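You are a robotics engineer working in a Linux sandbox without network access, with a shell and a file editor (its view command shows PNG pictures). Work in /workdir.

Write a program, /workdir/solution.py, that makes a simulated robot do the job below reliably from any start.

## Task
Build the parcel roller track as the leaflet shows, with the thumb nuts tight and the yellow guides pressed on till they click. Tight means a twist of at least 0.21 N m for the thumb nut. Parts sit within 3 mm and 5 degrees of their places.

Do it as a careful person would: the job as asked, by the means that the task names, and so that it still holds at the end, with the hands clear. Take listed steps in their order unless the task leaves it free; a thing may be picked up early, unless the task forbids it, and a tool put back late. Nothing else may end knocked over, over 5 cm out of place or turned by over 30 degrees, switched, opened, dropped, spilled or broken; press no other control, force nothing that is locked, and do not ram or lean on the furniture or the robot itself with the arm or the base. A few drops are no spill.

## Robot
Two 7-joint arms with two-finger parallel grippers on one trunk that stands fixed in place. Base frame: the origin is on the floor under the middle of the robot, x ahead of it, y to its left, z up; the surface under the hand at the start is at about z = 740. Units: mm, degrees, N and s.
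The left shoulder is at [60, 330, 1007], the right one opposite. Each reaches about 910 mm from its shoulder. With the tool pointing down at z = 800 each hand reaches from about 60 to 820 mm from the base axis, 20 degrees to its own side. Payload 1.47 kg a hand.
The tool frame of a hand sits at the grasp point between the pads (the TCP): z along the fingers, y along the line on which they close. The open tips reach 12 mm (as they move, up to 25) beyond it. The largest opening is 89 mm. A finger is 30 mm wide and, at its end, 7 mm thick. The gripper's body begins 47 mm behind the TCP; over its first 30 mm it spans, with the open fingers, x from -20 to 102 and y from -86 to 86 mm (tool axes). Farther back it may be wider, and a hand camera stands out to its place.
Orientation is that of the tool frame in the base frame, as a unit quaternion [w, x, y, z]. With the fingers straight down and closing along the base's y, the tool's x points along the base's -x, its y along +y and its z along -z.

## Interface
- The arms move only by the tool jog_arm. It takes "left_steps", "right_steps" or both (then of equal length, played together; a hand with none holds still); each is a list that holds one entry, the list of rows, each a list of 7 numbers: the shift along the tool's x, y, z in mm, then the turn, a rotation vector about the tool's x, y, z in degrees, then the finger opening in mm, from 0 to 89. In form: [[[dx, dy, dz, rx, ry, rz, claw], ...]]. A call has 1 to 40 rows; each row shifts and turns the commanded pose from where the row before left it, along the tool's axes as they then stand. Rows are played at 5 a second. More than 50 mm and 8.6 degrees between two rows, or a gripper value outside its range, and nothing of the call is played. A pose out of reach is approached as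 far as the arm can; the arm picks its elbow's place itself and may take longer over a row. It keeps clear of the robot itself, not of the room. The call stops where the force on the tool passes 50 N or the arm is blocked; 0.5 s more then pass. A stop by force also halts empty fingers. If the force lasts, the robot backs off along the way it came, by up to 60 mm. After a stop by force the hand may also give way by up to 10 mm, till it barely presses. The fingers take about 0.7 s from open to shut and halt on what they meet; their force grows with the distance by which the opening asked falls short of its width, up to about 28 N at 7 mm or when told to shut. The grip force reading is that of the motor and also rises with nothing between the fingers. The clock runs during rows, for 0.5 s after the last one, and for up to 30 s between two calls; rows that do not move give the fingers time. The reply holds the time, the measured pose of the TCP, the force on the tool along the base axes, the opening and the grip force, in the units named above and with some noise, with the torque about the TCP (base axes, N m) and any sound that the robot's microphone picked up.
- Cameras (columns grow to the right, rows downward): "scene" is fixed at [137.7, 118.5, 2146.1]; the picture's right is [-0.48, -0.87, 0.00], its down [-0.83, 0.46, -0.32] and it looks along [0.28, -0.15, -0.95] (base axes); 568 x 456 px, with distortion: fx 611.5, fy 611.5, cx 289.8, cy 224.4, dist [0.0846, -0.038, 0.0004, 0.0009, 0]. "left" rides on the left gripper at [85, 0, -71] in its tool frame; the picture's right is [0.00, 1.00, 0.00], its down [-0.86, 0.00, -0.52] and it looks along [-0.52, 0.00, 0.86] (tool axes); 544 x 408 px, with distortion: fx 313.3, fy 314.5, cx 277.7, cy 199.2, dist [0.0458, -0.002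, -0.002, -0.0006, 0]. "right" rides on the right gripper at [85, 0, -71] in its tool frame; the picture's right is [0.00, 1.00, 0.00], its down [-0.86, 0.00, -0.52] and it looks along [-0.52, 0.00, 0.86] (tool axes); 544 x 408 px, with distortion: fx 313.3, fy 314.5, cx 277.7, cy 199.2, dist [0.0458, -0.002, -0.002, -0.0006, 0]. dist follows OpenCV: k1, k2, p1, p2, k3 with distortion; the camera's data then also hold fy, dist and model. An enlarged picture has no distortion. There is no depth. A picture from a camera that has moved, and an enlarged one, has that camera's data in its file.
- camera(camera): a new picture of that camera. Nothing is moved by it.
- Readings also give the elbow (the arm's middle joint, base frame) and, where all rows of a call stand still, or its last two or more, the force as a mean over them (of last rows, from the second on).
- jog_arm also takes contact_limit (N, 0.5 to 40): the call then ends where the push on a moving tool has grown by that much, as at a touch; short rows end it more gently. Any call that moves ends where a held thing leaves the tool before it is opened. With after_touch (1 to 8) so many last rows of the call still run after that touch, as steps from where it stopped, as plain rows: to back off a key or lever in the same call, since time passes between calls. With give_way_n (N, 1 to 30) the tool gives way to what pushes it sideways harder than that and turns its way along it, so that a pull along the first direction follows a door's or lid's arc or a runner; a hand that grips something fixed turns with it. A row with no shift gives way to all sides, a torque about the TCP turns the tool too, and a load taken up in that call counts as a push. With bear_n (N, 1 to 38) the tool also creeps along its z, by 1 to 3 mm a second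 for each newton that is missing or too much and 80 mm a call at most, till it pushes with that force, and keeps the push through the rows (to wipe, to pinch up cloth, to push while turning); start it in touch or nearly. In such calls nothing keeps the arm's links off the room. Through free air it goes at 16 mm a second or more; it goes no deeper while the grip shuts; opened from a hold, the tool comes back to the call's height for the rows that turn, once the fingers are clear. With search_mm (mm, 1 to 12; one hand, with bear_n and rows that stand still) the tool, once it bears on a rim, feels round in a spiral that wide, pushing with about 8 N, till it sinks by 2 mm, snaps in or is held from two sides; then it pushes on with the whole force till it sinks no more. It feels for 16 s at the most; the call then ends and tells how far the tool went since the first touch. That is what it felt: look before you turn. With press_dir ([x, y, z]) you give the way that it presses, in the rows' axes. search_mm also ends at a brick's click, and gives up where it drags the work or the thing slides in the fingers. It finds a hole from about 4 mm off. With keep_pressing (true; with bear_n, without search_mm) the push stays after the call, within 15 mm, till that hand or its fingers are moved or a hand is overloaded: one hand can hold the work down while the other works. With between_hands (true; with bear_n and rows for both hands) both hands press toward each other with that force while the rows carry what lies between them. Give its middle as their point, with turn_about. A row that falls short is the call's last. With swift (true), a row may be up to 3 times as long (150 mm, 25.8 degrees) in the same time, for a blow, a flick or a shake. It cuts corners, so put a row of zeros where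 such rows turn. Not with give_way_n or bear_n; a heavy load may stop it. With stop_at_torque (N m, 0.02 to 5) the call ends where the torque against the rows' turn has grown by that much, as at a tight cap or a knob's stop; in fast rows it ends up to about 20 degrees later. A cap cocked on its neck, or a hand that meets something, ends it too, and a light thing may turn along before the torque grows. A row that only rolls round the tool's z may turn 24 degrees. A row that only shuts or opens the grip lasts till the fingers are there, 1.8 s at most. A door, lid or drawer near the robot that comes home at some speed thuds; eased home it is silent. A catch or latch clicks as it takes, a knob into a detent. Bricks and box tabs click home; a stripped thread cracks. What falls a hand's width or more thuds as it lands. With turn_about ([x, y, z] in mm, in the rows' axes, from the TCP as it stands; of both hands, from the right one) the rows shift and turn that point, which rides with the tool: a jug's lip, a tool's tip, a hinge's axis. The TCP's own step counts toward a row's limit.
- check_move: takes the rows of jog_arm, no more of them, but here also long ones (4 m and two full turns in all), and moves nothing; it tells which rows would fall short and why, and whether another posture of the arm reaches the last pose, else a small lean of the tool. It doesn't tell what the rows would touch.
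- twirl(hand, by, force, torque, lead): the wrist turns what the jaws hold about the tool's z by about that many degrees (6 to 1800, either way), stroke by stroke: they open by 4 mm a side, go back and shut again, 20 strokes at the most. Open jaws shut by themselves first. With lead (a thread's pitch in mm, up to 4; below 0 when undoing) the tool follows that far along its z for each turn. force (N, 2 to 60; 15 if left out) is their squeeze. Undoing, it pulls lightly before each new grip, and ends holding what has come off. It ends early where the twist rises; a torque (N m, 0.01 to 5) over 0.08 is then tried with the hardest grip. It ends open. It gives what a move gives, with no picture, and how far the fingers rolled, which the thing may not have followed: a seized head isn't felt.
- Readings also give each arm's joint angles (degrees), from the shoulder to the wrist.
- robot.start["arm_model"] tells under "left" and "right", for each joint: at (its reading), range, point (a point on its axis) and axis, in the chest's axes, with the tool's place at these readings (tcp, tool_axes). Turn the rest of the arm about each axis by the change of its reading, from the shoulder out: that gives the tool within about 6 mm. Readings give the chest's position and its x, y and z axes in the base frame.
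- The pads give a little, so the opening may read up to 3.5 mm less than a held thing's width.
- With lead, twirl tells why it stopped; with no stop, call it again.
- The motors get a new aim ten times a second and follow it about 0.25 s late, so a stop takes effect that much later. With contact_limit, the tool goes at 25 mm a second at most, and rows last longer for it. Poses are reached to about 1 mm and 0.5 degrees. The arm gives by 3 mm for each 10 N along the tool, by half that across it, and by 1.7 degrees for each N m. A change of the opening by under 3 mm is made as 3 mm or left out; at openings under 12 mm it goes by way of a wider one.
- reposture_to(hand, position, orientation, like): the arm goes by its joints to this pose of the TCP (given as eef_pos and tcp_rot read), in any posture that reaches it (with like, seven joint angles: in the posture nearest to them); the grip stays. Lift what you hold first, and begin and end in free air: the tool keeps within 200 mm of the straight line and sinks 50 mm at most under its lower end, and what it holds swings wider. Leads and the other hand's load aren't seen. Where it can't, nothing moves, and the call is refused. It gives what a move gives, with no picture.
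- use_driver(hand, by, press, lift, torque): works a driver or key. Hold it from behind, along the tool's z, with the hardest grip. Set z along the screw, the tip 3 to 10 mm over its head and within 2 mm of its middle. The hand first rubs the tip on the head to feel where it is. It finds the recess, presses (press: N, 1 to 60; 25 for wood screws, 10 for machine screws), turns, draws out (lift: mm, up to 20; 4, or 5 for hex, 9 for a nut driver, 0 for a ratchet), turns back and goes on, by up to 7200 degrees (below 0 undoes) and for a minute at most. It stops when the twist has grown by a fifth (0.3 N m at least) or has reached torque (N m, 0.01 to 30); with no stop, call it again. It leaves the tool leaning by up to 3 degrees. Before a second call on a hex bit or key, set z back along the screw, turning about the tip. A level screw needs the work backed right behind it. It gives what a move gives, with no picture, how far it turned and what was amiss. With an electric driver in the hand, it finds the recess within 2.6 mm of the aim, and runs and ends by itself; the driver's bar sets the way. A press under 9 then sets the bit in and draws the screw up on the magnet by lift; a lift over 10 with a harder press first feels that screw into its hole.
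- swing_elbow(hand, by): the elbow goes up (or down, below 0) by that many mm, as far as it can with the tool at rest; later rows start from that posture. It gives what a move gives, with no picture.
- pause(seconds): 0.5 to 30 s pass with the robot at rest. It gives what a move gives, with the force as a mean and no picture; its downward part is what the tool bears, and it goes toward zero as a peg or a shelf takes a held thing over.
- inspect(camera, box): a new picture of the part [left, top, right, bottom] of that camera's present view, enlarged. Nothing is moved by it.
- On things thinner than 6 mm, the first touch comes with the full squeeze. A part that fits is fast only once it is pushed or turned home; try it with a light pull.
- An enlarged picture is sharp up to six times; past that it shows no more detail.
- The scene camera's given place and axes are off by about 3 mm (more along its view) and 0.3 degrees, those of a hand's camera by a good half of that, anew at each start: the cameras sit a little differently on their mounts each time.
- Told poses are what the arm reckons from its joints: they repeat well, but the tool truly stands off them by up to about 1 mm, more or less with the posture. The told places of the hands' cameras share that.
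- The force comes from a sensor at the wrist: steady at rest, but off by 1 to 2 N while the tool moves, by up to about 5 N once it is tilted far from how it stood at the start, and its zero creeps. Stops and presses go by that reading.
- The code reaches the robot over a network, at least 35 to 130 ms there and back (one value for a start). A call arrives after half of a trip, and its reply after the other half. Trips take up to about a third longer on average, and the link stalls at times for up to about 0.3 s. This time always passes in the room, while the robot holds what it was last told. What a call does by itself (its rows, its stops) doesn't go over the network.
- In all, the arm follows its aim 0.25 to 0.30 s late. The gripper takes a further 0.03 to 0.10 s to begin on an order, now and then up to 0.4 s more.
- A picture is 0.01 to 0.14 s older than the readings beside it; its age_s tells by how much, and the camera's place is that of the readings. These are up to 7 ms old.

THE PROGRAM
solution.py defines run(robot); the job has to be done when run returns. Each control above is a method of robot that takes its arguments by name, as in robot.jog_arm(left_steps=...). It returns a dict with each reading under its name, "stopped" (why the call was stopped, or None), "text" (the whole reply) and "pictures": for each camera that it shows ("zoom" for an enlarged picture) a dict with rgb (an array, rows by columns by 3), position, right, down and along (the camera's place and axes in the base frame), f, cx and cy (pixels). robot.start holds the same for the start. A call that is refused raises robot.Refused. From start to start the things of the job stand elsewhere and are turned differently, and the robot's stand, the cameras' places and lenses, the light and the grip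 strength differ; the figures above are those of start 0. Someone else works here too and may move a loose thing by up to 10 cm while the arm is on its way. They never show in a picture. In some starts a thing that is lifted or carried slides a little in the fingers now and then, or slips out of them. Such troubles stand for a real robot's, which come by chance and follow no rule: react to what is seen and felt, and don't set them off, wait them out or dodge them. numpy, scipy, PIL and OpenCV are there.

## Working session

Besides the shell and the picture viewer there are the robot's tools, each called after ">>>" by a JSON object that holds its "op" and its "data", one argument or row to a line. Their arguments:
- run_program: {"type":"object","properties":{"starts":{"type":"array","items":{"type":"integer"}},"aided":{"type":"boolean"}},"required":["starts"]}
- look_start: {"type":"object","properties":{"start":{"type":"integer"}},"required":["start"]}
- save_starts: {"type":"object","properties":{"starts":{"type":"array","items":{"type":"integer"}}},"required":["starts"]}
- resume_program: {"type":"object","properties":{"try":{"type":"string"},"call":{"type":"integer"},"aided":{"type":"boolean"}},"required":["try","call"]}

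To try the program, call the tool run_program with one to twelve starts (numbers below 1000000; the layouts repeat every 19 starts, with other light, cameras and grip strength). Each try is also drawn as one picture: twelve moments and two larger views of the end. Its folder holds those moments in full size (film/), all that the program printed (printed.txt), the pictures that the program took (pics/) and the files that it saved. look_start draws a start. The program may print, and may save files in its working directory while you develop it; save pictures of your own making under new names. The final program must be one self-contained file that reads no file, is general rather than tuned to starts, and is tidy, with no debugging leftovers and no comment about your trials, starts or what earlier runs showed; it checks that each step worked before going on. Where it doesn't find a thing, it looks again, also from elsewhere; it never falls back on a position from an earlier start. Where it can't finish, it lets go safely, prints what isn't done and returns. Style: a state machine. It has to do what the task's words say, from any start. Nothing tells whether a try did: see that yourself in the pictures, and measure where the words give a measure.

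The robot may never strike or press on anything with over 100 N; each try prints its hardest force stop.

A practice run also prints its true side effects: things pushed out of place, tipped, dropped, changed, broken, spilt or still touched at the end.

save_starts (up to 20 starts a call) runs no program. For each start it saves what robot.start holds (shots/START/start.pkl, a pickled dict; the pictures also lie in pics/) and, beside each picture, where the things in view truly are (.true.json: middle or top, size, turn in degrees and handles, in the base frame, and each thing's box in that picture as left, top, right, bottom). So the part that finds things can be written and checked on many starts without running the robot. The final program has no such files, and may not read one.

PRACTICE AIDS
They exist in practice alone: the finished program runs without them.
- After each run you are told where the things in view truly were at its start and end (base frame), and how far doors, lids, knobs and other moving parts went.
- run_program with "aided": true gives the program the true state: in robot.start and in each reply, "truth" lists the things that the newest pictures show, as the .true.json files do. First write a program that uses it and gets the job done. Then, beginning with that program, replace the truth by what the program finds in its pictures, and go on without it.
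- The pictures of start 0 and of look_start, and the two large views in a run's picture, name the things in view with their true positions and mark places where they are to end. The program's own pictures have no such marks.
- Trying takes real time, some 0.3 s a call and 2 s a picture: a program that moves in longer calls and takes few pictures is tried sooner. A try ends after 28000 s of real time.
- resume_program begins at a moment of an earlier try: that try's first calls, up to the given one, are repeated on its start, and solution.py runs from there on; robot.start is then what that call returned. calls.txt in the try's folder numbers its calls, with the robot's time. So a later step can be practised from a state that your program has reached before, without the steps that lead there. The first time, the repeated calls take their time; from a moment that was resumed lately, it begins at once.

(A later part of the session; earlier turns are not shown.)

```bash
cd /workdir/dev; cat dbg.py ed.py lg.sh sum.py vt.py; cat /tmp/tp.py
```

```text
# ---- development overlay: logging and snapshots ----
import pickle, time, os, json, traceback, io, warnings
warnings.simplefilter("ignore")
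np.set_printoptions(suppress=True, precision=2, linewidth=200)
_LOG = []
_NAMED = {}
for _n, _k in dict(RAIL=RAIL, NUT=NUT, ROLLER=ROLLER, GUIDE=GUIDE, STOP=STOP).items():
    _NAMED[_n] = _k
    for _i, _l in enumerate(_k.lies):
        _NAMED[f"{_n}.{_i}"] = _l
        _NAMED[f"{_n}.{_i}.shape"] = _l.shape
for _n in "BED ROOM CHOCKS Job Arm Table Slot Part Plan View Shape Solid State Fit".split():
    _NAMED[_n] = globals()[_n]
_IDS = {id(v): k for k, v in _NAMED.items()}


class _Spy:
    def __init__(self, robot):
        self._r, self.start, self.Refused, self.calls, self.clock, self.last = robot, robot.start, robot.Refused, 0, 0.0, robot.start
        self.pics, self.truth = 0, None
    def __getattr__(self, name):
        f = getattr(self._r, name)
        def call(**kw):
            self.calls += 1
            try:
                r = f(**kw)
            except self.Refused as e:
                log(f"   #{self.calls} {name} REFUSED {e}")
                raise
            self.clock, self.last = r.get("clock", self.clock), r
            self.pics += bool(r.get("pictures"))
            if r.get("truth"): self.truth = r["truth"]
            side = "left" if "left_steps" in kw or "left" in (kw.get("hand"), kw.get("camera")) else "right"
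            if name == "camera":
                log(f"   #{self.calls} camera {kw['camera']}")
            elif name != "inspect":
                rows = kw.get(side + "_steps", [[]])[0]
                heard = re.findall(r"heard[^\n]*", r["text"])
                opts = {k: v for k, v in kw.items() if not k.endswith("_steps") and k not in ("like", "orientation", "position", "hand", "camera")}
                log(f"   #{self.calls} t={self.clock:.1f} {name} {side[0]} n={len(rows)} {opts or ''} p={r.get(side+'_eef_pos')} F={r.get(side+'_contact_force')} T={r.get(side+'_wrist_torque')} w={r.get(side+'_width')} {r['stopped'] or ''} {heard or ''}")
            return r
        return call


def log(text):
    with open("log.txt", "a") as f:
        f.write(text + "\n")


def _six(p):
    return np.r_[p[:3, 3], Rotation.from_matrix(p[:3, :3]).as_euler("xyz", degrees=True)].round(1).tolist()


def _dump(obj, path, spy):
    class P(pickle.Pickler):
        def persistent_id(self, o):
            return "robot" if o is spy else _IDS.get(id(o))
    with open(path, "wb") as f:
        P(f).dump(obj)


def _load(path, spy):
    class U(pickle.Unpickler):
        def persistent_load(self, key):
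            return spy if key == "robot" else _NAMED[key]
    with open(path, "rb") as f:
        return U(f).load()


def _view_state(self):
    return {k: (v.astype(np.float16) if k == "rgb" else v) for k, v in self.__dict__.items() if k not in ("edges", "paints")}
def _view_set(self, d):
    self.__dict__.update(d); self.rgb = self.rgb.astype(np.float32)
View.__getstate__, View.__setstate__ = _view_state, _view_set


def _wrap(owner, name, after):
    f = getattr(owner, name) if not isinstance(owner, dict) else owner[name]
    def g(*a, **k):
        r = f(*a, **k)
        try:
            after(r, *a, **k)
        except Exception as e:
            log(f"   (log failed {name}: {e!r})")
        return r
    if isinstance(owner, dict): owner[name] = g
    else: setattr(owner, name, g)


_FITS = []
_wrap(globals(), "refine", lambda r, views, shape, pose, *a, **k: _FITS.append((r, pose)))
def _m():
    return f"match {_FITS[-1][0].match:.2f}/{_FITS[-1][0].amount:.0f}"
_old_held = Job.locate_held
def _locate_held(self, view, *a, **k):
    before, n = self.held, len(_FITS)
    try:
        return _old_held(self, view, *a, **k)
    finally:
        log(f"  held {[round(f.match, 2) for f, _ in _FITS[n:]]} change {untwist(invert(before) @ self.held).round(1).tolist()} pose {_six(self.arm.pose @ self.held)}")
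Job.locate_held = _locate_held
_old_track = Job.locate_track
def _locate_track(self, view, *a, **k):
    before = self.table.bed
    try:
        return _old_track(self, view, *a, **k)
    finally:
        log(f"  track {_m()} change {untwist(invert(before) @ self.table.bed).round(2).tolist()} bed {_six(self.table.bed)}")
Job.locate_track = _locate_track
_wrap(Job, "locate_laid", lambda r, self, view, slot, *a, **k: log(f"  laid {slot.kind.name} {_m()} off-home {untwist(invert(slot.home) @ invert(self.table.bed) @ _FITS[-1][0].pose).round(1).tolist()}" + (f" misfit {np.round(self.table.misfit(slot, r), 1)}" if r is not None else " NONE")))
_wrap(globals(), "fit_closely", lambda r, views, part, table: log(f"  closely {r.kind.name} lie {r.kind.lies.index(r.lie)} {_m()} {_six(r.pose)} from {_six(part.pose)}"))
_wrap(globals(), "find_parts", lambda r, *a: [log(f"  found {p.kind.name} lie {p.kind.lies.index(p.lie)} {_six(p.pose)}") for p in r])
_wrap(Arm, "calibrate", lambda r, self, view: log(f"  calibrate {self.side} {_m()} {None if self.mount_fix is None else untwist(self.mount_fix).round(2).tolist()}"))
def _plan_log(r, self):
    p = r[0]
    log(f"  plan {r[1].name} " + ("NONE" if p is None else f"{p.arm.side} cost {p.cost:.1f} open {p.opening} tool-in-part {_six(invert(p.held))} grip {_six(p.grip)} goal {_six(p.goal)} slack {p.arm.slack(p.grip):.0f},{p.arm.slack(p.goal @ invert(p.held)):.0f}"))
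_wrap(Job, "make_plan", _plan_log)
_LOOKS = []
def _look_log(r, self):
    _LOOKS.append(dict(call=self.robot.calls, pic=self.robot.pics, side=self.side, pose=r.pose, tool=self.pose, width=self.width, truth=self.robot.truth))
_wrap(Arm, "look", _look_log)

_old_step = Job.step
def _step(self, state):
    spy = self.robot
    os.makedirs("snap", exist_ok=True)
    keep = self.scene; self.scene = None
    _dump((self, state, spy.calls, spy.pics), f"snap/{spy.calls:04d}_{state.name}.pkl", spy)
    self.scene = keep
    number = self.table.slots.index(self.slot) + 1 if self.slot else 0
    log(f"{state.name} call {spy.calls} t={spy.clock:.0f} cpu={time.process_time():.0f} slot {number} {self.slot.kind.name if self.slot else ''}")
    troubles = self.troubles
    r = _old_step(self, state)
    if self.troubles != troubles:
        log(f"!! TROUBLE in {state.name}")
    return r
Job.step = _step
_print = print
def print(*a):
    log("PRINT " + " ".join(map(str, a)))
    _print(*a)


def run(robot):
    spy = _Spy(robot)
    conf = json.load(open("/workdir/dev/conf.json")) if os.path.exists("/workdir/dev/conf.json") else {}
    state, job = State.FIND_BED, None
    if conf.get("skip_tighten"):
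        def _skip(self):
            self.reviewed.add(NUT)
            return self.finish_slot()
        Job.tighten = _skip
    try:
        if conf.get("resume") and robot.start["clock"] > 0:
            job, state, spy.calls, spy.pics = _load(conf["resume"], spy)
            for arm in job.arms:
                arm.reading = robot.start
        else:
            job = Job(spy)
        while state is not State.END:
            if conf.get("until") and job.table and job.table.slots[conf["until"] - 1].done:
                break
            if job.troubles >= conf.get("troubles", 99) or spy.clock > conf.get("clock", 1e9):
                break
            state = job.step(state)
        _print(f"t={spy.clock:.0f} calls={spy.calls} pics={spy.pics} cpu={time.process_time():.0f} troubles={job.troubles} done={''.join('x' if s.done else '.' for s in job.table.slots)} {job.remarks}")
    except Exception:
        log(traceback.format_exc())
        _print(traceback.format_exc()[-300:])
    finally:
        pickle.dump(_LOOKS, open("looks.pkl", "wb"))
import glob
def sub(old,new,count=1):
    hits=[p for p in glob.glob('/workdir/dev/src/*.py')+['/workdir/dev/dbg.py'] if old in open(p).read()]
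    assert len(hits)==1,(hits,old[:80])
    s=open(hits[0]).read(); assert count==0 or s.count(old)==count,(s.count(old),old[:80])
    open(hits[0],'w').write(s.replace(old,new))
def between(start,end,new):
    hits=[p for p in glob.glob('/workdir/dev/src/*.py') if start in open(p).read()]
    assert len(hits)==1,(hits,start)
    s=open(hits[0]).read(); a=s.index(start); b=s.index(end,a+len(start)) if end else len(s)
    open(hits[0],'w').write(s[:a]+new+s[b:])
#!/bin/bash
# lg.sh run from to : log between two call numbers (all) ; lg.sh run : short
if [ -z "$2" ]; then grep -v '^   #\|^  found\|TROUBLE' runs/$1/log.txt | cut -c1-220
else awk -v a=$2 -v b=$3 '{ if ($1 ~ /^#/) c=substr($1,2)+0; if ($2=="call") c=$3+0; if (c>=a && c<=b) print }' runs/$1/log.txt | grep -v '^  found' | sed 's/jog_arm //' | cut -c1-260; fi
import sys,re
# one line per placing: pecks, in-hand, misfit
for run in sys.argv[1:]:
    print(run); line=''; state=''
    for l in open(f'/workdir/runs/{run}/log.txt'):
        m=re.match(r'([A-Z_]+) call (\d+) t=(\d+) cpu=\d+ slot (\d+) (.*)',l)
        if m:
            state=m[1]
            if state=='LOOK':
                print(line); line=f' {m[4]:>2} {m[5][-5:]:5s} #{m[2]} t{m[3]}'
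            elif state not in('CHOOSE','APPROACH','GRIP','PLACE','CHECK'): line+=f' {state[:4]}#{m[2]}'
        elif l.startswith('  plan') and state=='APPROACH':
            m=re.search(r'plan (\w+) (\w)\w+ cost (\S+).*tool-in-part \[(.*?)\]',l)
            if m: t=[float(x) for x in m[4].split(',')]; line+=f' {m[2]}({t[0]:.0f},{t[4]:.0f})'
        elif l.startswith('  closely'): line+=' c'+re.search(r'match (\S+)/',l)[1][1:]
        elif l.startswith('  held'):
            m=re.search(r'held (\[.*?\]) change (\[.*?\])',l); c=eval(m[2]); line+=f' H{max(eval(m[1])):.2f}({c[0]},{c[2]},{c[4]})'.replace('0.','.')
        elif l.startswith('  track') and state!='REVIEW': line+=' T'+re.search(r'match (\S+)/',l)[1][1:]
        elif l.startswith('  laid') and state!='REVIEW':
            m=re.search(r'match (\S+)/.*?(misfit.*|NONE)',l); line+=f' L{m[1][1:]}{re.sub(" +"," ",m[2].replace("misfit ",""))}'
        elif l.startswith('PRINT'): line+=' !!'+l[6:].strip().replace('Trouble in ','')[:50]
        elif 'heard' in l: line+=' '+l[l.index('heard'):].strip()[:20].strip("']")
    print(line)
# helpers for looking at fits while developing
import sys,glob,json,pickle,os
src=''.join(open(f).read()+'\n\n' for f in sorted(glob.glob('/workdir/dev/src/*.py')))
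open('/tmp/sol.py','w').write(src); sys.path.insert(0,'/tmp')
from sol import *
from PIL import Image
np.set_printoptions(suppress=True,precision=2,linewidth=200)
BEDS={0:(635,-120),7:(635,-120),16:(635,-120),1:(735,30),2:(685,-70),10:(685,-70),11:(685,-70),18:(685,-70),3:(635,30),4:(635,-70),14:(635,-70),5:(585,-20),6:(685,-120),17:(685,-120),8:(685,-170),15:(685,-170),9:(585,-120),12:(635,-20),13:(685,-20)}
def load(path):
    d=json.load(open(path[:-4]+'.json')); d['rgb']=np.array(Image.open(path).convert('RGB')); return d
def draw(view,items,scale=2,crop=None,others=()):
    im=cv2.resize((255*(view.rgb/255)**0.7).astype(np.uint8),None,fx=scale,fy=scale,interpolation=cv2.INTER_CUBIC)
    im[cv2.resize(view.blind,im.shape[1::-1],interpolation=cv2.INTER_NEAREST)>0,2]=120
    allp=[]
    for shape,pose in items:
        o=view.outline(shape,pose,others)
        if not len(o.points): continue
        uv=o.pixels(pose); r=o.response(uv[:,None])[:,0]; allp.append(uv)
        for p,q in zip(uv,r):
            cv2.circle(im,tuple(int(v) for v in ((p+.5)*scale-.5)*16),12,(int(255*(1-q)),int(255*q),0),-1,cv2.LINE_AA,4)
    if crop and allp:
        a=np.vstack(allp); lo=np.maximum((a.min(0)-crop)*scale,0).astype(int); hi=((a.max(0)+crop)*scale).astype(int); im=im[lo[1]:hi[1],lo[0]:hi[0]]
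    return im
def sheet(ims,cols,out='/workdir/view/a.png',cell=None):
    if cell: ims=[cv2.resize(i,None,fx=min(cell[0]/i.shape[1],cell[1]/i.shape[0]),fy=min(cell[0]/i.shape[1],cell[1]/i.shape[0]),interpolation=cv2.INTER_AREA) for i in ims]
    W=max(i.shape[1] for i in ims);H=max(i.shape[0] for i in ims); M=np.zeros((H*((len(ims)+cols-1)//cols),W*cols,3),np.uint8)
    for k,i in enumerate(ims): M[k//cols*H:k//cols*H+i.shape[0],k%cols*W:k%cols*W+i.shape[1]]=i
    Image.fromarray(M).save(out)
def show(p): return np.r_[p[:3,3],Rotation.from_matrix(p[:3,:3]).as_euler('xyz',degrees=True)]
def unpack(d):
    v=View.__new__(View); v.pose=d['pose'].copy(); v.focus=d['focus']; v.centre=d['centre']; v.dist=d['dist']; v.blind=d['blind']
    v.rgb=cv2.GaussianBlur(d['raw'].astype(np.float32),(0,0),0.7) if 'raw' in d else d['rgb'].astype(np.float32); return v
def datas(): 
    for f in sorted(glob.glob('/workdir/runs/*/data.pkl')): yield int(f.split('start')[1].split('/')[0]),pickle.load(open(f,'rb'))
def truebed(s): return shift(*BEDS[s%19],756)@turn(z=-90)
KINDS=(RAIL,NUT,ROLLER,GUIDE,STOP)
NM={"rail":"notched rail","thumb nut":"thumb nut","roller":"steel roller","side guide":"side guide","end stop":"end stop"}
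import sol as _sol
_NAMED = {}
for _n, _k in dict(RAIL=RAIL, NUT=NUT, ROLLER=ROLLER, GUIDE=GUIDE, STOP=STOP).items():
    _NAMED[_n] = _k
    for _i, _l in enumerate(_k.lies):
        _NAMED[f"{_n}.{_i}"] = _l; _NAMED[f"{_n}.{_i}.shape"] = _l.shape
for _n in "BED ROOM CHOCKS Job Arm Table Slot Part Plan View Shape Solid State Fit".split(): _NAMED[_n] = getattr(_sol,_n)
def _vs(self,d): self.__dict__.update(d); self.rgb=self.rgb.astype(np.float32)
View.__setstate__=_vs
def snap(run,call):
    """the last snapshot made before that call"""
    fs=[f for f in glob.glob(f'/workdir/runs/{run}/snap/*.pkl') if int(os.path.basename(f)[:4])<call]
    order=[f"{int(l.split()[2]):04d}_{l.split()[0]}.pkl" for l in open(f'/workdir/runs/{run}/log.txt') if re.match(r'[A-Z_]+ call',l)]
    f=max(fs,key=lambda f:len(order)-order[::-1].index(os.path.basename(f)))
    class U(pickle.Unpickler):
        def persistent_load(self,key): return None if key=='robot' else _NAMED[key]
    job,state,*_=U(open(f,'rb')).load(); return job,state
_looks={}
def looks(run):
    if run not in _looks:
        L=pickle.load(open(f'/workdir/runs/{run}/looks.pkl','rb'))
        files=sorted((f for f in glob.glob(f'/workdir/runs/{run}/pics/*.png') if re.search('(left|right).png',f) and not os.path.basename(f).startswith('000')),key=lambda f:int(os.path.basename(f).split('_')[0]))
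        for l,f in zip(L,files[len(files)-len(L):]): l['file']=f
        _looks[run]={l['call']:l for l in L}
    return _looks[run]
def getview(run,call):
    l=looks(run)[call]; v=View(load(l['file'])); v.pose=l['pose']
    v.blind=v.mask([place(l['tool'],c) for c in finger_blocks(l['width'])]); v.tool=l['tool']; v.truth=l['truth']; return v
def scenes(run):
    """the stitched scene views of a run, in order"""
    fs=sorted(glob.glob(f'/workdir/runs/{run}/pics/*.png'),key=lambda f:int(os.path.basename(f).split('_')[0])); out=[]
    for i,f in enumerate(fs):
        if f.endswith('scene.png') and len(fs)>i+9 and all(g.endswith('zoom.png') for g in fs[i+1:i+10]): out.append(fs[i:i+10])
    return out
def scene(run,k,fix=None):
    fs=scenes(run)[k]; v=stitch(load(fs[0]),[load(f) for f in fs[1:]])
    if fix is not None: v.pose=fix@v.pose
    return v
# offline planning over all layouts, from the true places
import sys; sys.path.insert(0,'/workdir/dev')
from vt import *
import time
class R: pass
def parts_of(s):
    T={}
    for f in glob.glob(f'/workdir/shots/{s}/pics/*.true.json'):
        for t in json.load(open(f))['things']: T[(t['name'],tuple(t['centre']))]=t
    out=[]
    for t in T.values():
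        k=[k for k in KINDS if NM[k.name]==t['name']]
        if not k: continue
        k=k[0]; lie=k.upright
        if k is GUIDE: lie=k.lies[{90:1,180:2}.get(t['tilt'],0)]
        out.append(Part(k,lie,shift(*t['centre'])@turn(z=t['yaw']+(90 if k in (ROLLER,STOP) else 0))))
    return out
if __name__=='__main__':
  for s in map(int,sys.argv[1:]):
    r=R(); r.start=pickle.load(open(f'/workdir/shots/{s}/start.pkl','rb')); J=Job(r); J.table=T=Table(truebed(s))
    for a in J.arms: a.aim=a.park_pose
    T.loose=[replace(p,pose=T.rested(p.lie,p.pose)) for p in parts_of(s)]; t0=time.time(); o=[]
    while J.choose() is State.LOOK if any(not x.done for x in T.slots) else False:
        p,after=J.make_plan(); k=J.slot.kind
        if p is None: o.append(k.name+' NONE')
        else:
            h=invert(p.held); tool=p.goal@h
            o.append(f"{k.name[-4:]}:{p.arm.side[0]}{'' if after is State.PLACE else after.name} s{h[0,3]+(tip_reach(p.part.lie.width)-5)*h[0,2]:.0f} l{tilt_of(p.grip):.0f} r{math.degrees(math.asin(abs(p.goal[2,1]))):.0f} o{p.opening-p.part.lie.width:.0f} c{p.cost:.0f}")
        T.loose.remove(J.part); T.record(J.slot,J.slot.home); J.slot.done=True
        pt=place(T.bed@J.slot.home,(0,0,k.upright.shape.high[2]))
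        if k is NUT: q=plan_stroke(J.arms,pt,T,J.slot); o[-1]+=' T'+(f'{q.arm.side[0]}{tilt_of(q.grip):.0f}' if q else 'NONE')
        if k in (GUIDE,STOP): q=plan_press(J.arms,pt,T,J.slot); o[-1]+=' P'+(f'{q.arm.side[0]}{tilt_of(q.grip):.0f}' if q else 'NONE')
    print(s,f'{time.time()-t0:.0f}s',*o,sep=' | ')
```

```bash
cd /workdir; ls runs | tail -8; ls runs/020_start5; python dev/sum.py 020_start5 020_start11 | cut -c1-330; cat /tmp/h3.py /tmp/g3.py /tmp/j2.py
```

```text
019_start1
019_start11
019_start4
019_start9
020_start1
020_start11
020_start4
020_start5
calls.txt
film
film.png
log.txt
looks.pkl
pics
printed.txt
snap
solution.py
020_start5
 FIND#0 T.68 SURV#14
  1 rail  #14 t13 c.59 r(-0,0) c.55 H.70(2.0,.6,.1) T.69 T.69 L.58[ 0.7 -0.2 0.3]
  2 rail  #28 t51 c.61 r(-0,0) c.56 H.64(2.1,.5,-.1) T.71 T.60 L.70[0.6 0.1 0. ] REVI#42
  3 b nut #44 t83 c.75 r(-0,0) c.75 H.64(-.3,.3,-.2) T.71 T.66 L.82[0. 7.1 0. ] TIGH#58
  4 b nut #78 t215 c.72 r(-0,0) c.70 H.69(.8,.7,.5) T.72 T.65 L.82[0.1 7.5 0. ] TIGH#92
  5 b nut #112 t343 c.69 l(0,0) c.69 H.68(-.0,.2,.4) T.68 T.61 L.74[0.5 7. 0.1] TIGH#127
  6 b nut #147 t475 c.73 l(-0,0) c.72 H.64(-.1,.2,.1) T.64 T.61 L.81[0.3 7.5 0. ] TIGH#161 REVI#181
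  7 oller #183 t609 c.45 l(-15,0) c.48 H.61(-.2,.0,-.1) T.70 T.72 L.57[ 0.6 -0.4 0.1]
  8 oller #197 t633 c.49 l(0,0) c.51 H.64(.1,.2,-.3) T.62 T.70 L.57[ 0.7 -0.3 0.1]
  9 oller #211 t657 c.49 l(-0,0) c.50 H.61(.5,.3,-.3) T.62 T.66 L.59[ 0.1 -0.2 0.1]
 10 oller #225 t681 c.47 l(-0,0) c.49 H.56(.2,.3,-.2) T.62 T.64 L.57[ 0.2 -0.2 0. ]
 11 oller #239 t705 c.48 l(0,0) c.48 H.53(.3,.2,-.2) T.59 T.63 L.54[ 0.4 -0.2 0.3]
 12 oller #253 t729 c.51 l(0,0) c.52 H.54(.1,.5,-.3) T.56 T.60 L.59[ 0.5 -0. 0.3]
 13 oller #267 t752 c.45 l(0,0) c.48 H.60(.5,.2,-.2) T.58 T.59 L.60[0.8 0.1 0.4] REVI#281
 14 guide #283 t777 c.71 r(-0,0) c.37 H.74(-.0,-2.1,1.7) T.49 T.58 L.40[2.2 2.4 2.7] !!The side guide does not sit in its place; it is ta SURV#298
 14 guide #311 t815 c.54 !!APPROACH: no hand can get at the side guide RECO#313 SURV#315
 14 guide #327 t844 c.51 !!APPROACH: no hand can get at the side guide RECO#329 SURV#331
 14 guide #343 t868 c.55 !!APPROACH: no hand can get at the side guide RECO#345 SURV#347
 14 guide #359 t893 c.43 !!APPROACH: no hand can get at the side guide RECO#361 SURV#363
 14 guide #375 t922 c.54 !!APPROACH: no hand can get at the side guide RECO#377 SURV#379
 14 guide #391 t951 c.58 !!APPROACH: no hand can get at the side guide RECO#393 SURV#395
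 14 guide #407 t980 c.46 !!APPROACH: no hand can get at the side guide RECO#409 SURV#411
 14 guide #423 t1007 c.55 !!APPROACH: no hand can get at the side guide
020_start11
 FIND#0 T.68 SURV#14
  1 rail  #14 t13 c.57 r(-3,-10) c.60 H.71(-.2,-.1,.0) T.69 T.58 L.53[ 0.1 -0.5 0.2]
  2 rail  #28 t49 c.57 r(0,0) c.62 H.61(-.4,-.4,.2) T.73 T.62 L.70[ 0.6 -0. 0. ] REVI#42
  3 b nut #44 t80 c.66 r(-3,-10) c.63 H.60(.8,-.1,.6) T.69 T.65 L.74[0.4 6.8 0.1] TIGH#58
  4 b nut #80 t219 c.66 r(0,0) c.65 H.69(.3,-.2,.6) T.72 T.63 L.80[0.1 7.1 0.1] TIGH#94
  5 b nut #116 t354 c.66 l(-3,-10) c.64 H.72(-.2,.7,.0) T.69 T.62 L.78[0.1 7.2 0. ] TIGH#131
  6 b nut #152 t488 c.74 l(0,0) c.75 H.68(.6,.5,-.2) T.66 T.67 L.76[0.2 7.5 0.1] TIGH#166 REVI#186
  7 oller #188 t624 c.52 l(-40,-30) c.55 H.64(-.9,.9,.7) T.72 T.72 L.67[ 0.4 -0.4 0.3]
  8 oller #202 t647 c.44 r(-15,0) c.43 H.54(.8,.8,-.2) T.67 T.67 L.54[ 0.2 -0.1 0. ]
  9 oller #217 t677 c.52 l(-37,-20) c.52 H.63(.1,1.2,.0) T.69 T.71 L.66[ 0.7 -0. 0.2]
 10 oller #232 t705 c.54 l(-33,-10) c.51 H.64(-.0,.9,-.0) T.72 T.68 L.62[ 0.4 -0.1 0.1]
 11 oller #246 t728 c.49 l(-3,-10) c.47 H.56(.1,1.1,-.1) T.66 T.65 L.63[ 0.7 -0.1 0. ]
 12 oller #260 t750 c.53 l(-15,0) c.50 H.47(-.0,.7,-.1) T.61 T.65 L.61[ 0.6 -0.3 0.1]
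 13 oller #274 t774 c.50 l(-0,0) c.49 H.63(-.1,1.3,-.1) T.62 T.64 L.64[ 0.5 -0.1 0.2] REVI#288
 14 guide #290 t798 c.74 r(-7,-20) c.75 H.75(-.0,-3.9,-1.3) T.49 T.60 L.60[0.6 0.8 0.2] PRES#305 heard: snap
 15 guide #315 t843 c.51 r(-75,0) c.16 TURN#322 H.47(-1.6,-2.0,1.5) SET_#331 H.75(-5.1,-3.1,3.0)
 15 guide #337 t889 c.47 l(0,0) c.33 !!PLACE: the left arm fell short SET_#345 H.75(.0,-.4,.0)
 15 guide #351 t910 c.80 l(0,0) c.46 !!PLACE: the left arm fell short SET_#359 H.75(.0,-.4,.2)
 15 guide #365 t931 c.46 l(-0,0) c.33 !!PLACE: the left arm fell short SET_#373 H.74(.0,-5.1,-2.1)
 15 guide #379 t953 c.48 l(-0,0) c.33 !!PLACE: the left arm fell short SET_#387 H.62(.0,-5.3,-3.9)
 15 guide #393 t974 c.45 l(-0,0) c.33 !!PLACE: the left arm fell short SET_#401 H.83(.0,-.7,.3)
 15 guide #407 t996 c.47 l(0,0) c.48 !!PLACE: the left arm fell short SET_#415 H.66(-.0,-5.2,-2.1)
 15 guide #421 t1018 c.47 l(0,0) c.46 !!PLACE: the left arm fell short SET_#429 H.57(.0,-5.9,.4)
 15 guide #435 t1040 c.46 l(0,0) c.34 !!PLACE: the left arm fell short
import sys,time; sys.path.insert(0,'/workdir/dev')
from vt import *
import sol
F=[]; old=sol.refine
def rf(*a,**k):
    r=old(*a,**k); F.append(r); return r
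sol.refine=rf
for run in sys.argv[1:]:
  for call,l in looks(run).items():
    job,state=snap(run,call)
    if job.held is None: continue
    v=getview(run,call); T=v.tool; q=Rotation.from_matrix(T[:3,:3]).as_quat()
    job.arm.reading={**job.arm.reading,job.arm.side+'_eef_pos':T[:3,3],job.arm.side+'_tcp_rot':[q[3],*q[:3]]}
    b=job.held; F.clear(); t=time.time(); ok=job.locate_held(v)
    print(call,job.part.kind.name,ok,[round(f.match,2) for f in F],untwist(invert(b)@job.held).round(1),round(time.time()-t,2))
import sys; sys.path.insert(0,'/workdir/dev')
from vt import *
import sol
ims=[]
for run in sys.argv[1:]:
  for c in looks(run):
    job,state=snap(run,c)
    if not job.slot or job.slot.kind is not GUIDE: continue
    v=getview(run,c); T=job.table
    if state is State.LOOK:
        p,f=fit_best(v,GUIDE,[job.part.pose],T,True); q=fit_closely([v],p,T)
        tr=min((t for t in v.truth if 'guide' in t['name']),key=lambda t:math.dist(t['centre'],q.pose[:3,3]))
        print(run,c,state.name,f'{f.match:.2f}',GUIDE.lies.index(p.lie),GUIDE.lies.index(q.lie),show(q.pose),tr['centre'],tr['tilt'])
    elif state is State.APPROACH:
        part=job.part; shape=part.lie.shape
        rough=search(v,shape,part.pose,(5,5,0,0,0,2)); fit=refine([v],shape,rough,(3,*LEVEL_SPREAD[1:]))
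        print(run,c,state.name,f'{fit.match:.2f}',untwist(invert(part.pose)@fit.pose))
    elif state in (State.PLACE,State.TURN_OVER,State.SET_DOWN):
        class A: pose=v.tool
        job.arm=A; h=job.held; ok=job.locate_held(v); f=judge([v],job.part.lie.shape,v.tool@job.held)
        print(run,c,state.name,ok,f'{f.match:.2f}',untwist(invert(h)@job.held)); 
        if state is not State.PLACE: ims.append(draw(v,[(job.part.lie.shape,v.tool@job.held)]))
    elif state is State.CHECK:
        job.locate_track(v); F=job.locate_laid(v,job.slot); f=judge([v],GUIDE.upright.shape,T.bed@F,T.assembly(but=job.slot))
        print(run,c,state.name,f'{f.match:.2f}',np.round(T.misfit(job.slot,F),1))
sheet(ims,2,cell=(800,600))
import sys; sys.path.insert(0,'/workdir/dev')
from vt import *
import vt
class U(pickle.Unpickler):
    def persistent_load(self,key): return None if key=='robot' else vt._NAMED[key]
for run in sys.argv[1:]:
    J={'left':[],'right':[]}; line=[]
    for f in sorted(glob.glob(f'runs/{run}/snap/*.pkl')):
        job,state,call,_=U(open(f,'rb')).load(); a=job.arm; j=a.reading[a.side+'_joint angles']; J[a.side].append(j)
        if state in (State.APPROACH,State.CHECK,State.SET_DOWN): line.append(f'{call}{a.side[0]}{j[0]:.0f},{j[1]:.0f},{j[2]:.0f}')
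    print(run); 
    for s in J: print('  ',s,np.min(J[s],0).round(),np.max(J[s],0).round())
    print('  ',*line[:44])
```

View /workdir/start0/pics/000_scene.png

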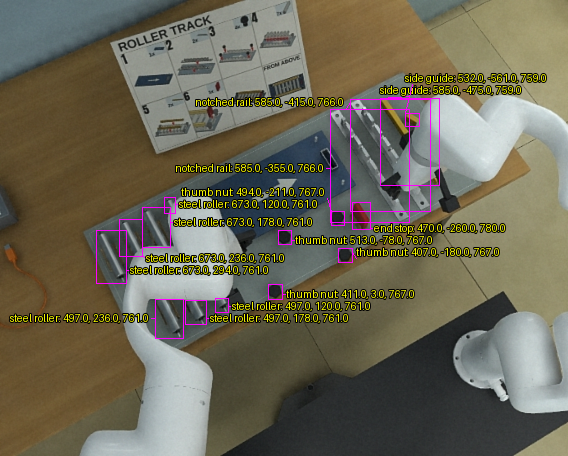

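```bash
cd /workdir; for r in 020_start1 020_start4 020_start5 020_start11; do echo $r; awk '/^TIGHTEN/{on=1; printf "\n  "; next} /^[A-Z_]+ call/{on=0} on && /jog_arm/{ if (match($0,/T=\[[^]]*\]/)) {s=substr($0,RSTART+3,RLENGTH-4); split(s,a,", "); printf "%s ", a[3]} }' runs/$r/log.txt; echo; done; dev/lg.sh 020_start4 95 135 | grep -v '^   #' | cut -c1-230
```

```text
020_start1

  0.03 0.02 0.02 0.06 0.0 0.0 0.02 0.05 0.02 0.02 0.05 0.02 0.01 0.03 0.03 0.03 0.08 0.41 0.03 
  0.01 0.01 0.01 -0.02 0.0 -0.02 -0.02 0.0 -0.03 0.0 -0.03 0.03 -0.03 0.0 0.0 -0.02 -0.02 0.22 0.22 0.53 0.01 
  -0.01 0.0 -0.01 0.02 0.0 0.03 -0.03 -0.04 0.0 0.04 -0.03 -0.03 0.04 -0.04 -0.01 0.04 0.02 0.38 0.0 
  0.0 0.0 0.01 0.03 -0.03 -0.03 0.01 -0.03 -0.02 0.02 -0.03 -0.03 -0.03 -0.02 -0.03 -0.02 -0.03 0.05 0.03 0.74 0.01 
020_start4

  0.01 0.01 0.01 0.0 -0.03 -0.02 -0.03 -0.03 -0.03 -0.03 -0.04 0.0 -0.01 -0.02 -0.03 -0.04 -0.03 0.15 0.23 0.42 0.01 
  -0.02 0.0 0.0 -0.04 -0.04 -0.03 -0.02 -0.03 -0.02 -0.04 -0.02 -0.03 -0.05 -0.04 -0.04 -0.04 -0.03 0.12 0.36 -0.01 
  0.0 0.0 0.0 -0.01 -0.01 -0.03 -0.03 -0.01 -0.02 -0.03 -0.04 -0.01 -0.01 -0.03 -0.03 0.0 -0.02 0.09 0.44 -0.01 
  0.0 0.0 0.0 0.02 0.03 -0.03 -0.01 0.02 -0.03 -0.02 -0.03 -0.03 -0.03 -0.03 -0.03 -0.03 -0.03 0.02 0.48 0.0 
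020_start5

  -0.02 0.0 0.0 0.0 -0.01 0.01 -0.01 -0.04 -0.04 -0.01 -0.05 -0.04 -0.04 -0.04 -0.04 -0.03 -0.04 0.08 0.53 0.0 
  -0.02 0.0 0.0 -0.02 -0.03 -0.01 -0.03 -0.02 -0.05 -0.03 0.02 -0.02 -0.04 -0.05 -0.05 -0.04 -0.04 0.02 0.55 -0.01 
  0.0 0.0 0.0 -0.02 -0.03 -0.02 0.0 -0.03 -0.03 -0.03 -0.01 -0.02 -0.03 -0.03 -0.03 -0.01 -0.03 0.01 0.3 0.0 
  0.0 0.01 0.0 -0.03 -0.04 -0.03 -0.02 -0.04 -0.03 -0.01 -0.02 -0.02 -0.02 -0.02 -0.03 -0.03 -0.03 0.09 0.37 0.01 
020_start11

  -0.01 -0.01 -0.01 -0.04 0.01 -0.04 -0.04 -0.03 -0.02 -0.02 -0.05 -0.02 -0.04 -0.03 -0.03 -0.03 -0.04 0.14 0.19 0.2 0.43 -0.01 
  0.0 -0.01 -0.01 -0.02 0.0 0.0 -0.04 -0.03 -0.05 -0.04 -0.05 -0.04 -0.05 -0.04 -0.05 -0.05 -0.05 0.02 0.14 0.1 0.33 -0.01 
  0.0 0.0 0.01 -0.01 0.01 0.01 -0.01 -0.03 0.0 0.02 -0.04 -0.03 -0.04 0.03 -0.02 0.02 0.03 0.2 0.23 0.28 -0.01 
  -0.01 -0.01 0.0 -0.04 -0.04 -0.04 0.0 -0.04 -0.04 0.02 -0.04 -0.04 -0.01 -0.04 -0.04 -0.04 -0.04 0.09 0.33 -0.01 
CHOOSE call 99 t=236 cpu=18 slot 3 thumb nut
LOOK call 99 t=236 cpu=18 slot 4 thumb nut
  plan PLACE right cost 0.2 open 51 tool-in-part [-0.0, 0.0, 29.9, 180.0, 0.0, 0.0] grip [425.8, -71.0, 797.4, 180.0, 0.0, 32.3] goal [568.9, -222.4, 784.8, 0.0, -0.0, 30.0] slack 266,193
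PRINT Trouble in LOOK: the thumb nut is not where it seemed to be
!! TROUBLE in LOOK
RECOVER call 101 t=240 cpu=22 slot 4 thumb nut
SURVEY call 103 t=250 cpu=22 slot 4 thumb nut
CHOOSE call 115 t=252 cpu=26 slot 4 thumb nut
LOOK call 115 t=252 cpu=26 slot 4 thumb nut
  plan SET_DOWN right cost 9.4 open 51 tool-in-part [18.7, 0.0, 13.2, 180.0, -45.0, 180.0] grip [519.4, -75.2, 777.8, 180.0, -45.0, 176.2] goal [484.9, -0.3, 767.5, -94.8, -90.0, 94.7] slack 19,296
  closely thumb nut lie 1 match 0.35/46 [500.9, -74.5, 764.7, -0.0, 0.0, -3.0] from [500.7, -74.7, 760.4, -0.0, -6.2, -3.7]
APPROACH call 117 t=263 cpu=28 slot 4 thumb nut
  plan SET_DOWN right cost 9.0 open 51 tool-in-part [18.7, -0.0, 13.2, 180.0, -45.0, 180.0] grip [519.6, -75.4, 777.8, 180.0, -45.0, 177.0] goal [484.9, -0.3, 767.5, -94.8, -90.0, 94.7] slack 18,296
  closely thumb nut lie 1 match 0.37/102 [501.2, -74.7, 764.6, -0.0, 0.0, -3.2] from [501.4, -74.8, 764.6, 0.0, -0.0, -3.6]
GRIP call 119 t=266 cpu=28 slot 4 thumb nut
SET_DOWN call 122 t=271 cpu=28 slot 4 thumb nut
  held [0.37, 0.28] change [0.0, 0.0, 0.0, 0.0, 0.0, 0.0] pose [484.7, -0.2, 793.6, -26.1, -89.9, -19.0]
CHOOSE call 128 t=282 cpu=28 slot 4 thumb nut
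LOOK call 128 t=282 cpu=28 slot 4 thumb nut
  plan PLACE right cost 0.3 open 51 tool-in-part [-0.0, 0.0, 29.9, 180.0, 0.0, 0.0] grip [484.9, -0.3, 797.4, 180.0, 0.0, 44.9] goal [568.9, -222.4, 784.8, 0.0, -0.0, 30.0] slack 177,193
  closely thumb nut lie 0 match 0.74/51 [490.0, -5.6, 767.5, -0.0, -0.0, -28.9] from [490.0, -5.6, 767.5, -0.0, -0.0, -28.4]
APPROACH call 130 t=286 cpu=30 slot 4 thumb nut
  plan PLACE right cost 0.2 open 51 tool-in-part [-0.0, 0.0, 29.9, 180.0, 0.0, 0.0] grip [490.0, -5.6, 797.4, 180.0, -0.0, 31.1] goal [568.9, -222.4, 784.8, 0.0, -0.0, 30.0] slack 176,193
  closely thumb nut lie 0 match 0.72/107 [490.1, -5.8, 767.5, -0.0, -0.0, -30.0] from [490.2, -5.9, 767.5, -0.0, -0.0, -29.0]
GRIP call 132 t=290 cpu=30 slot 4 thumb nut
PLACE call 135 t=294 cpu=30 slot 4 thumb nut
```

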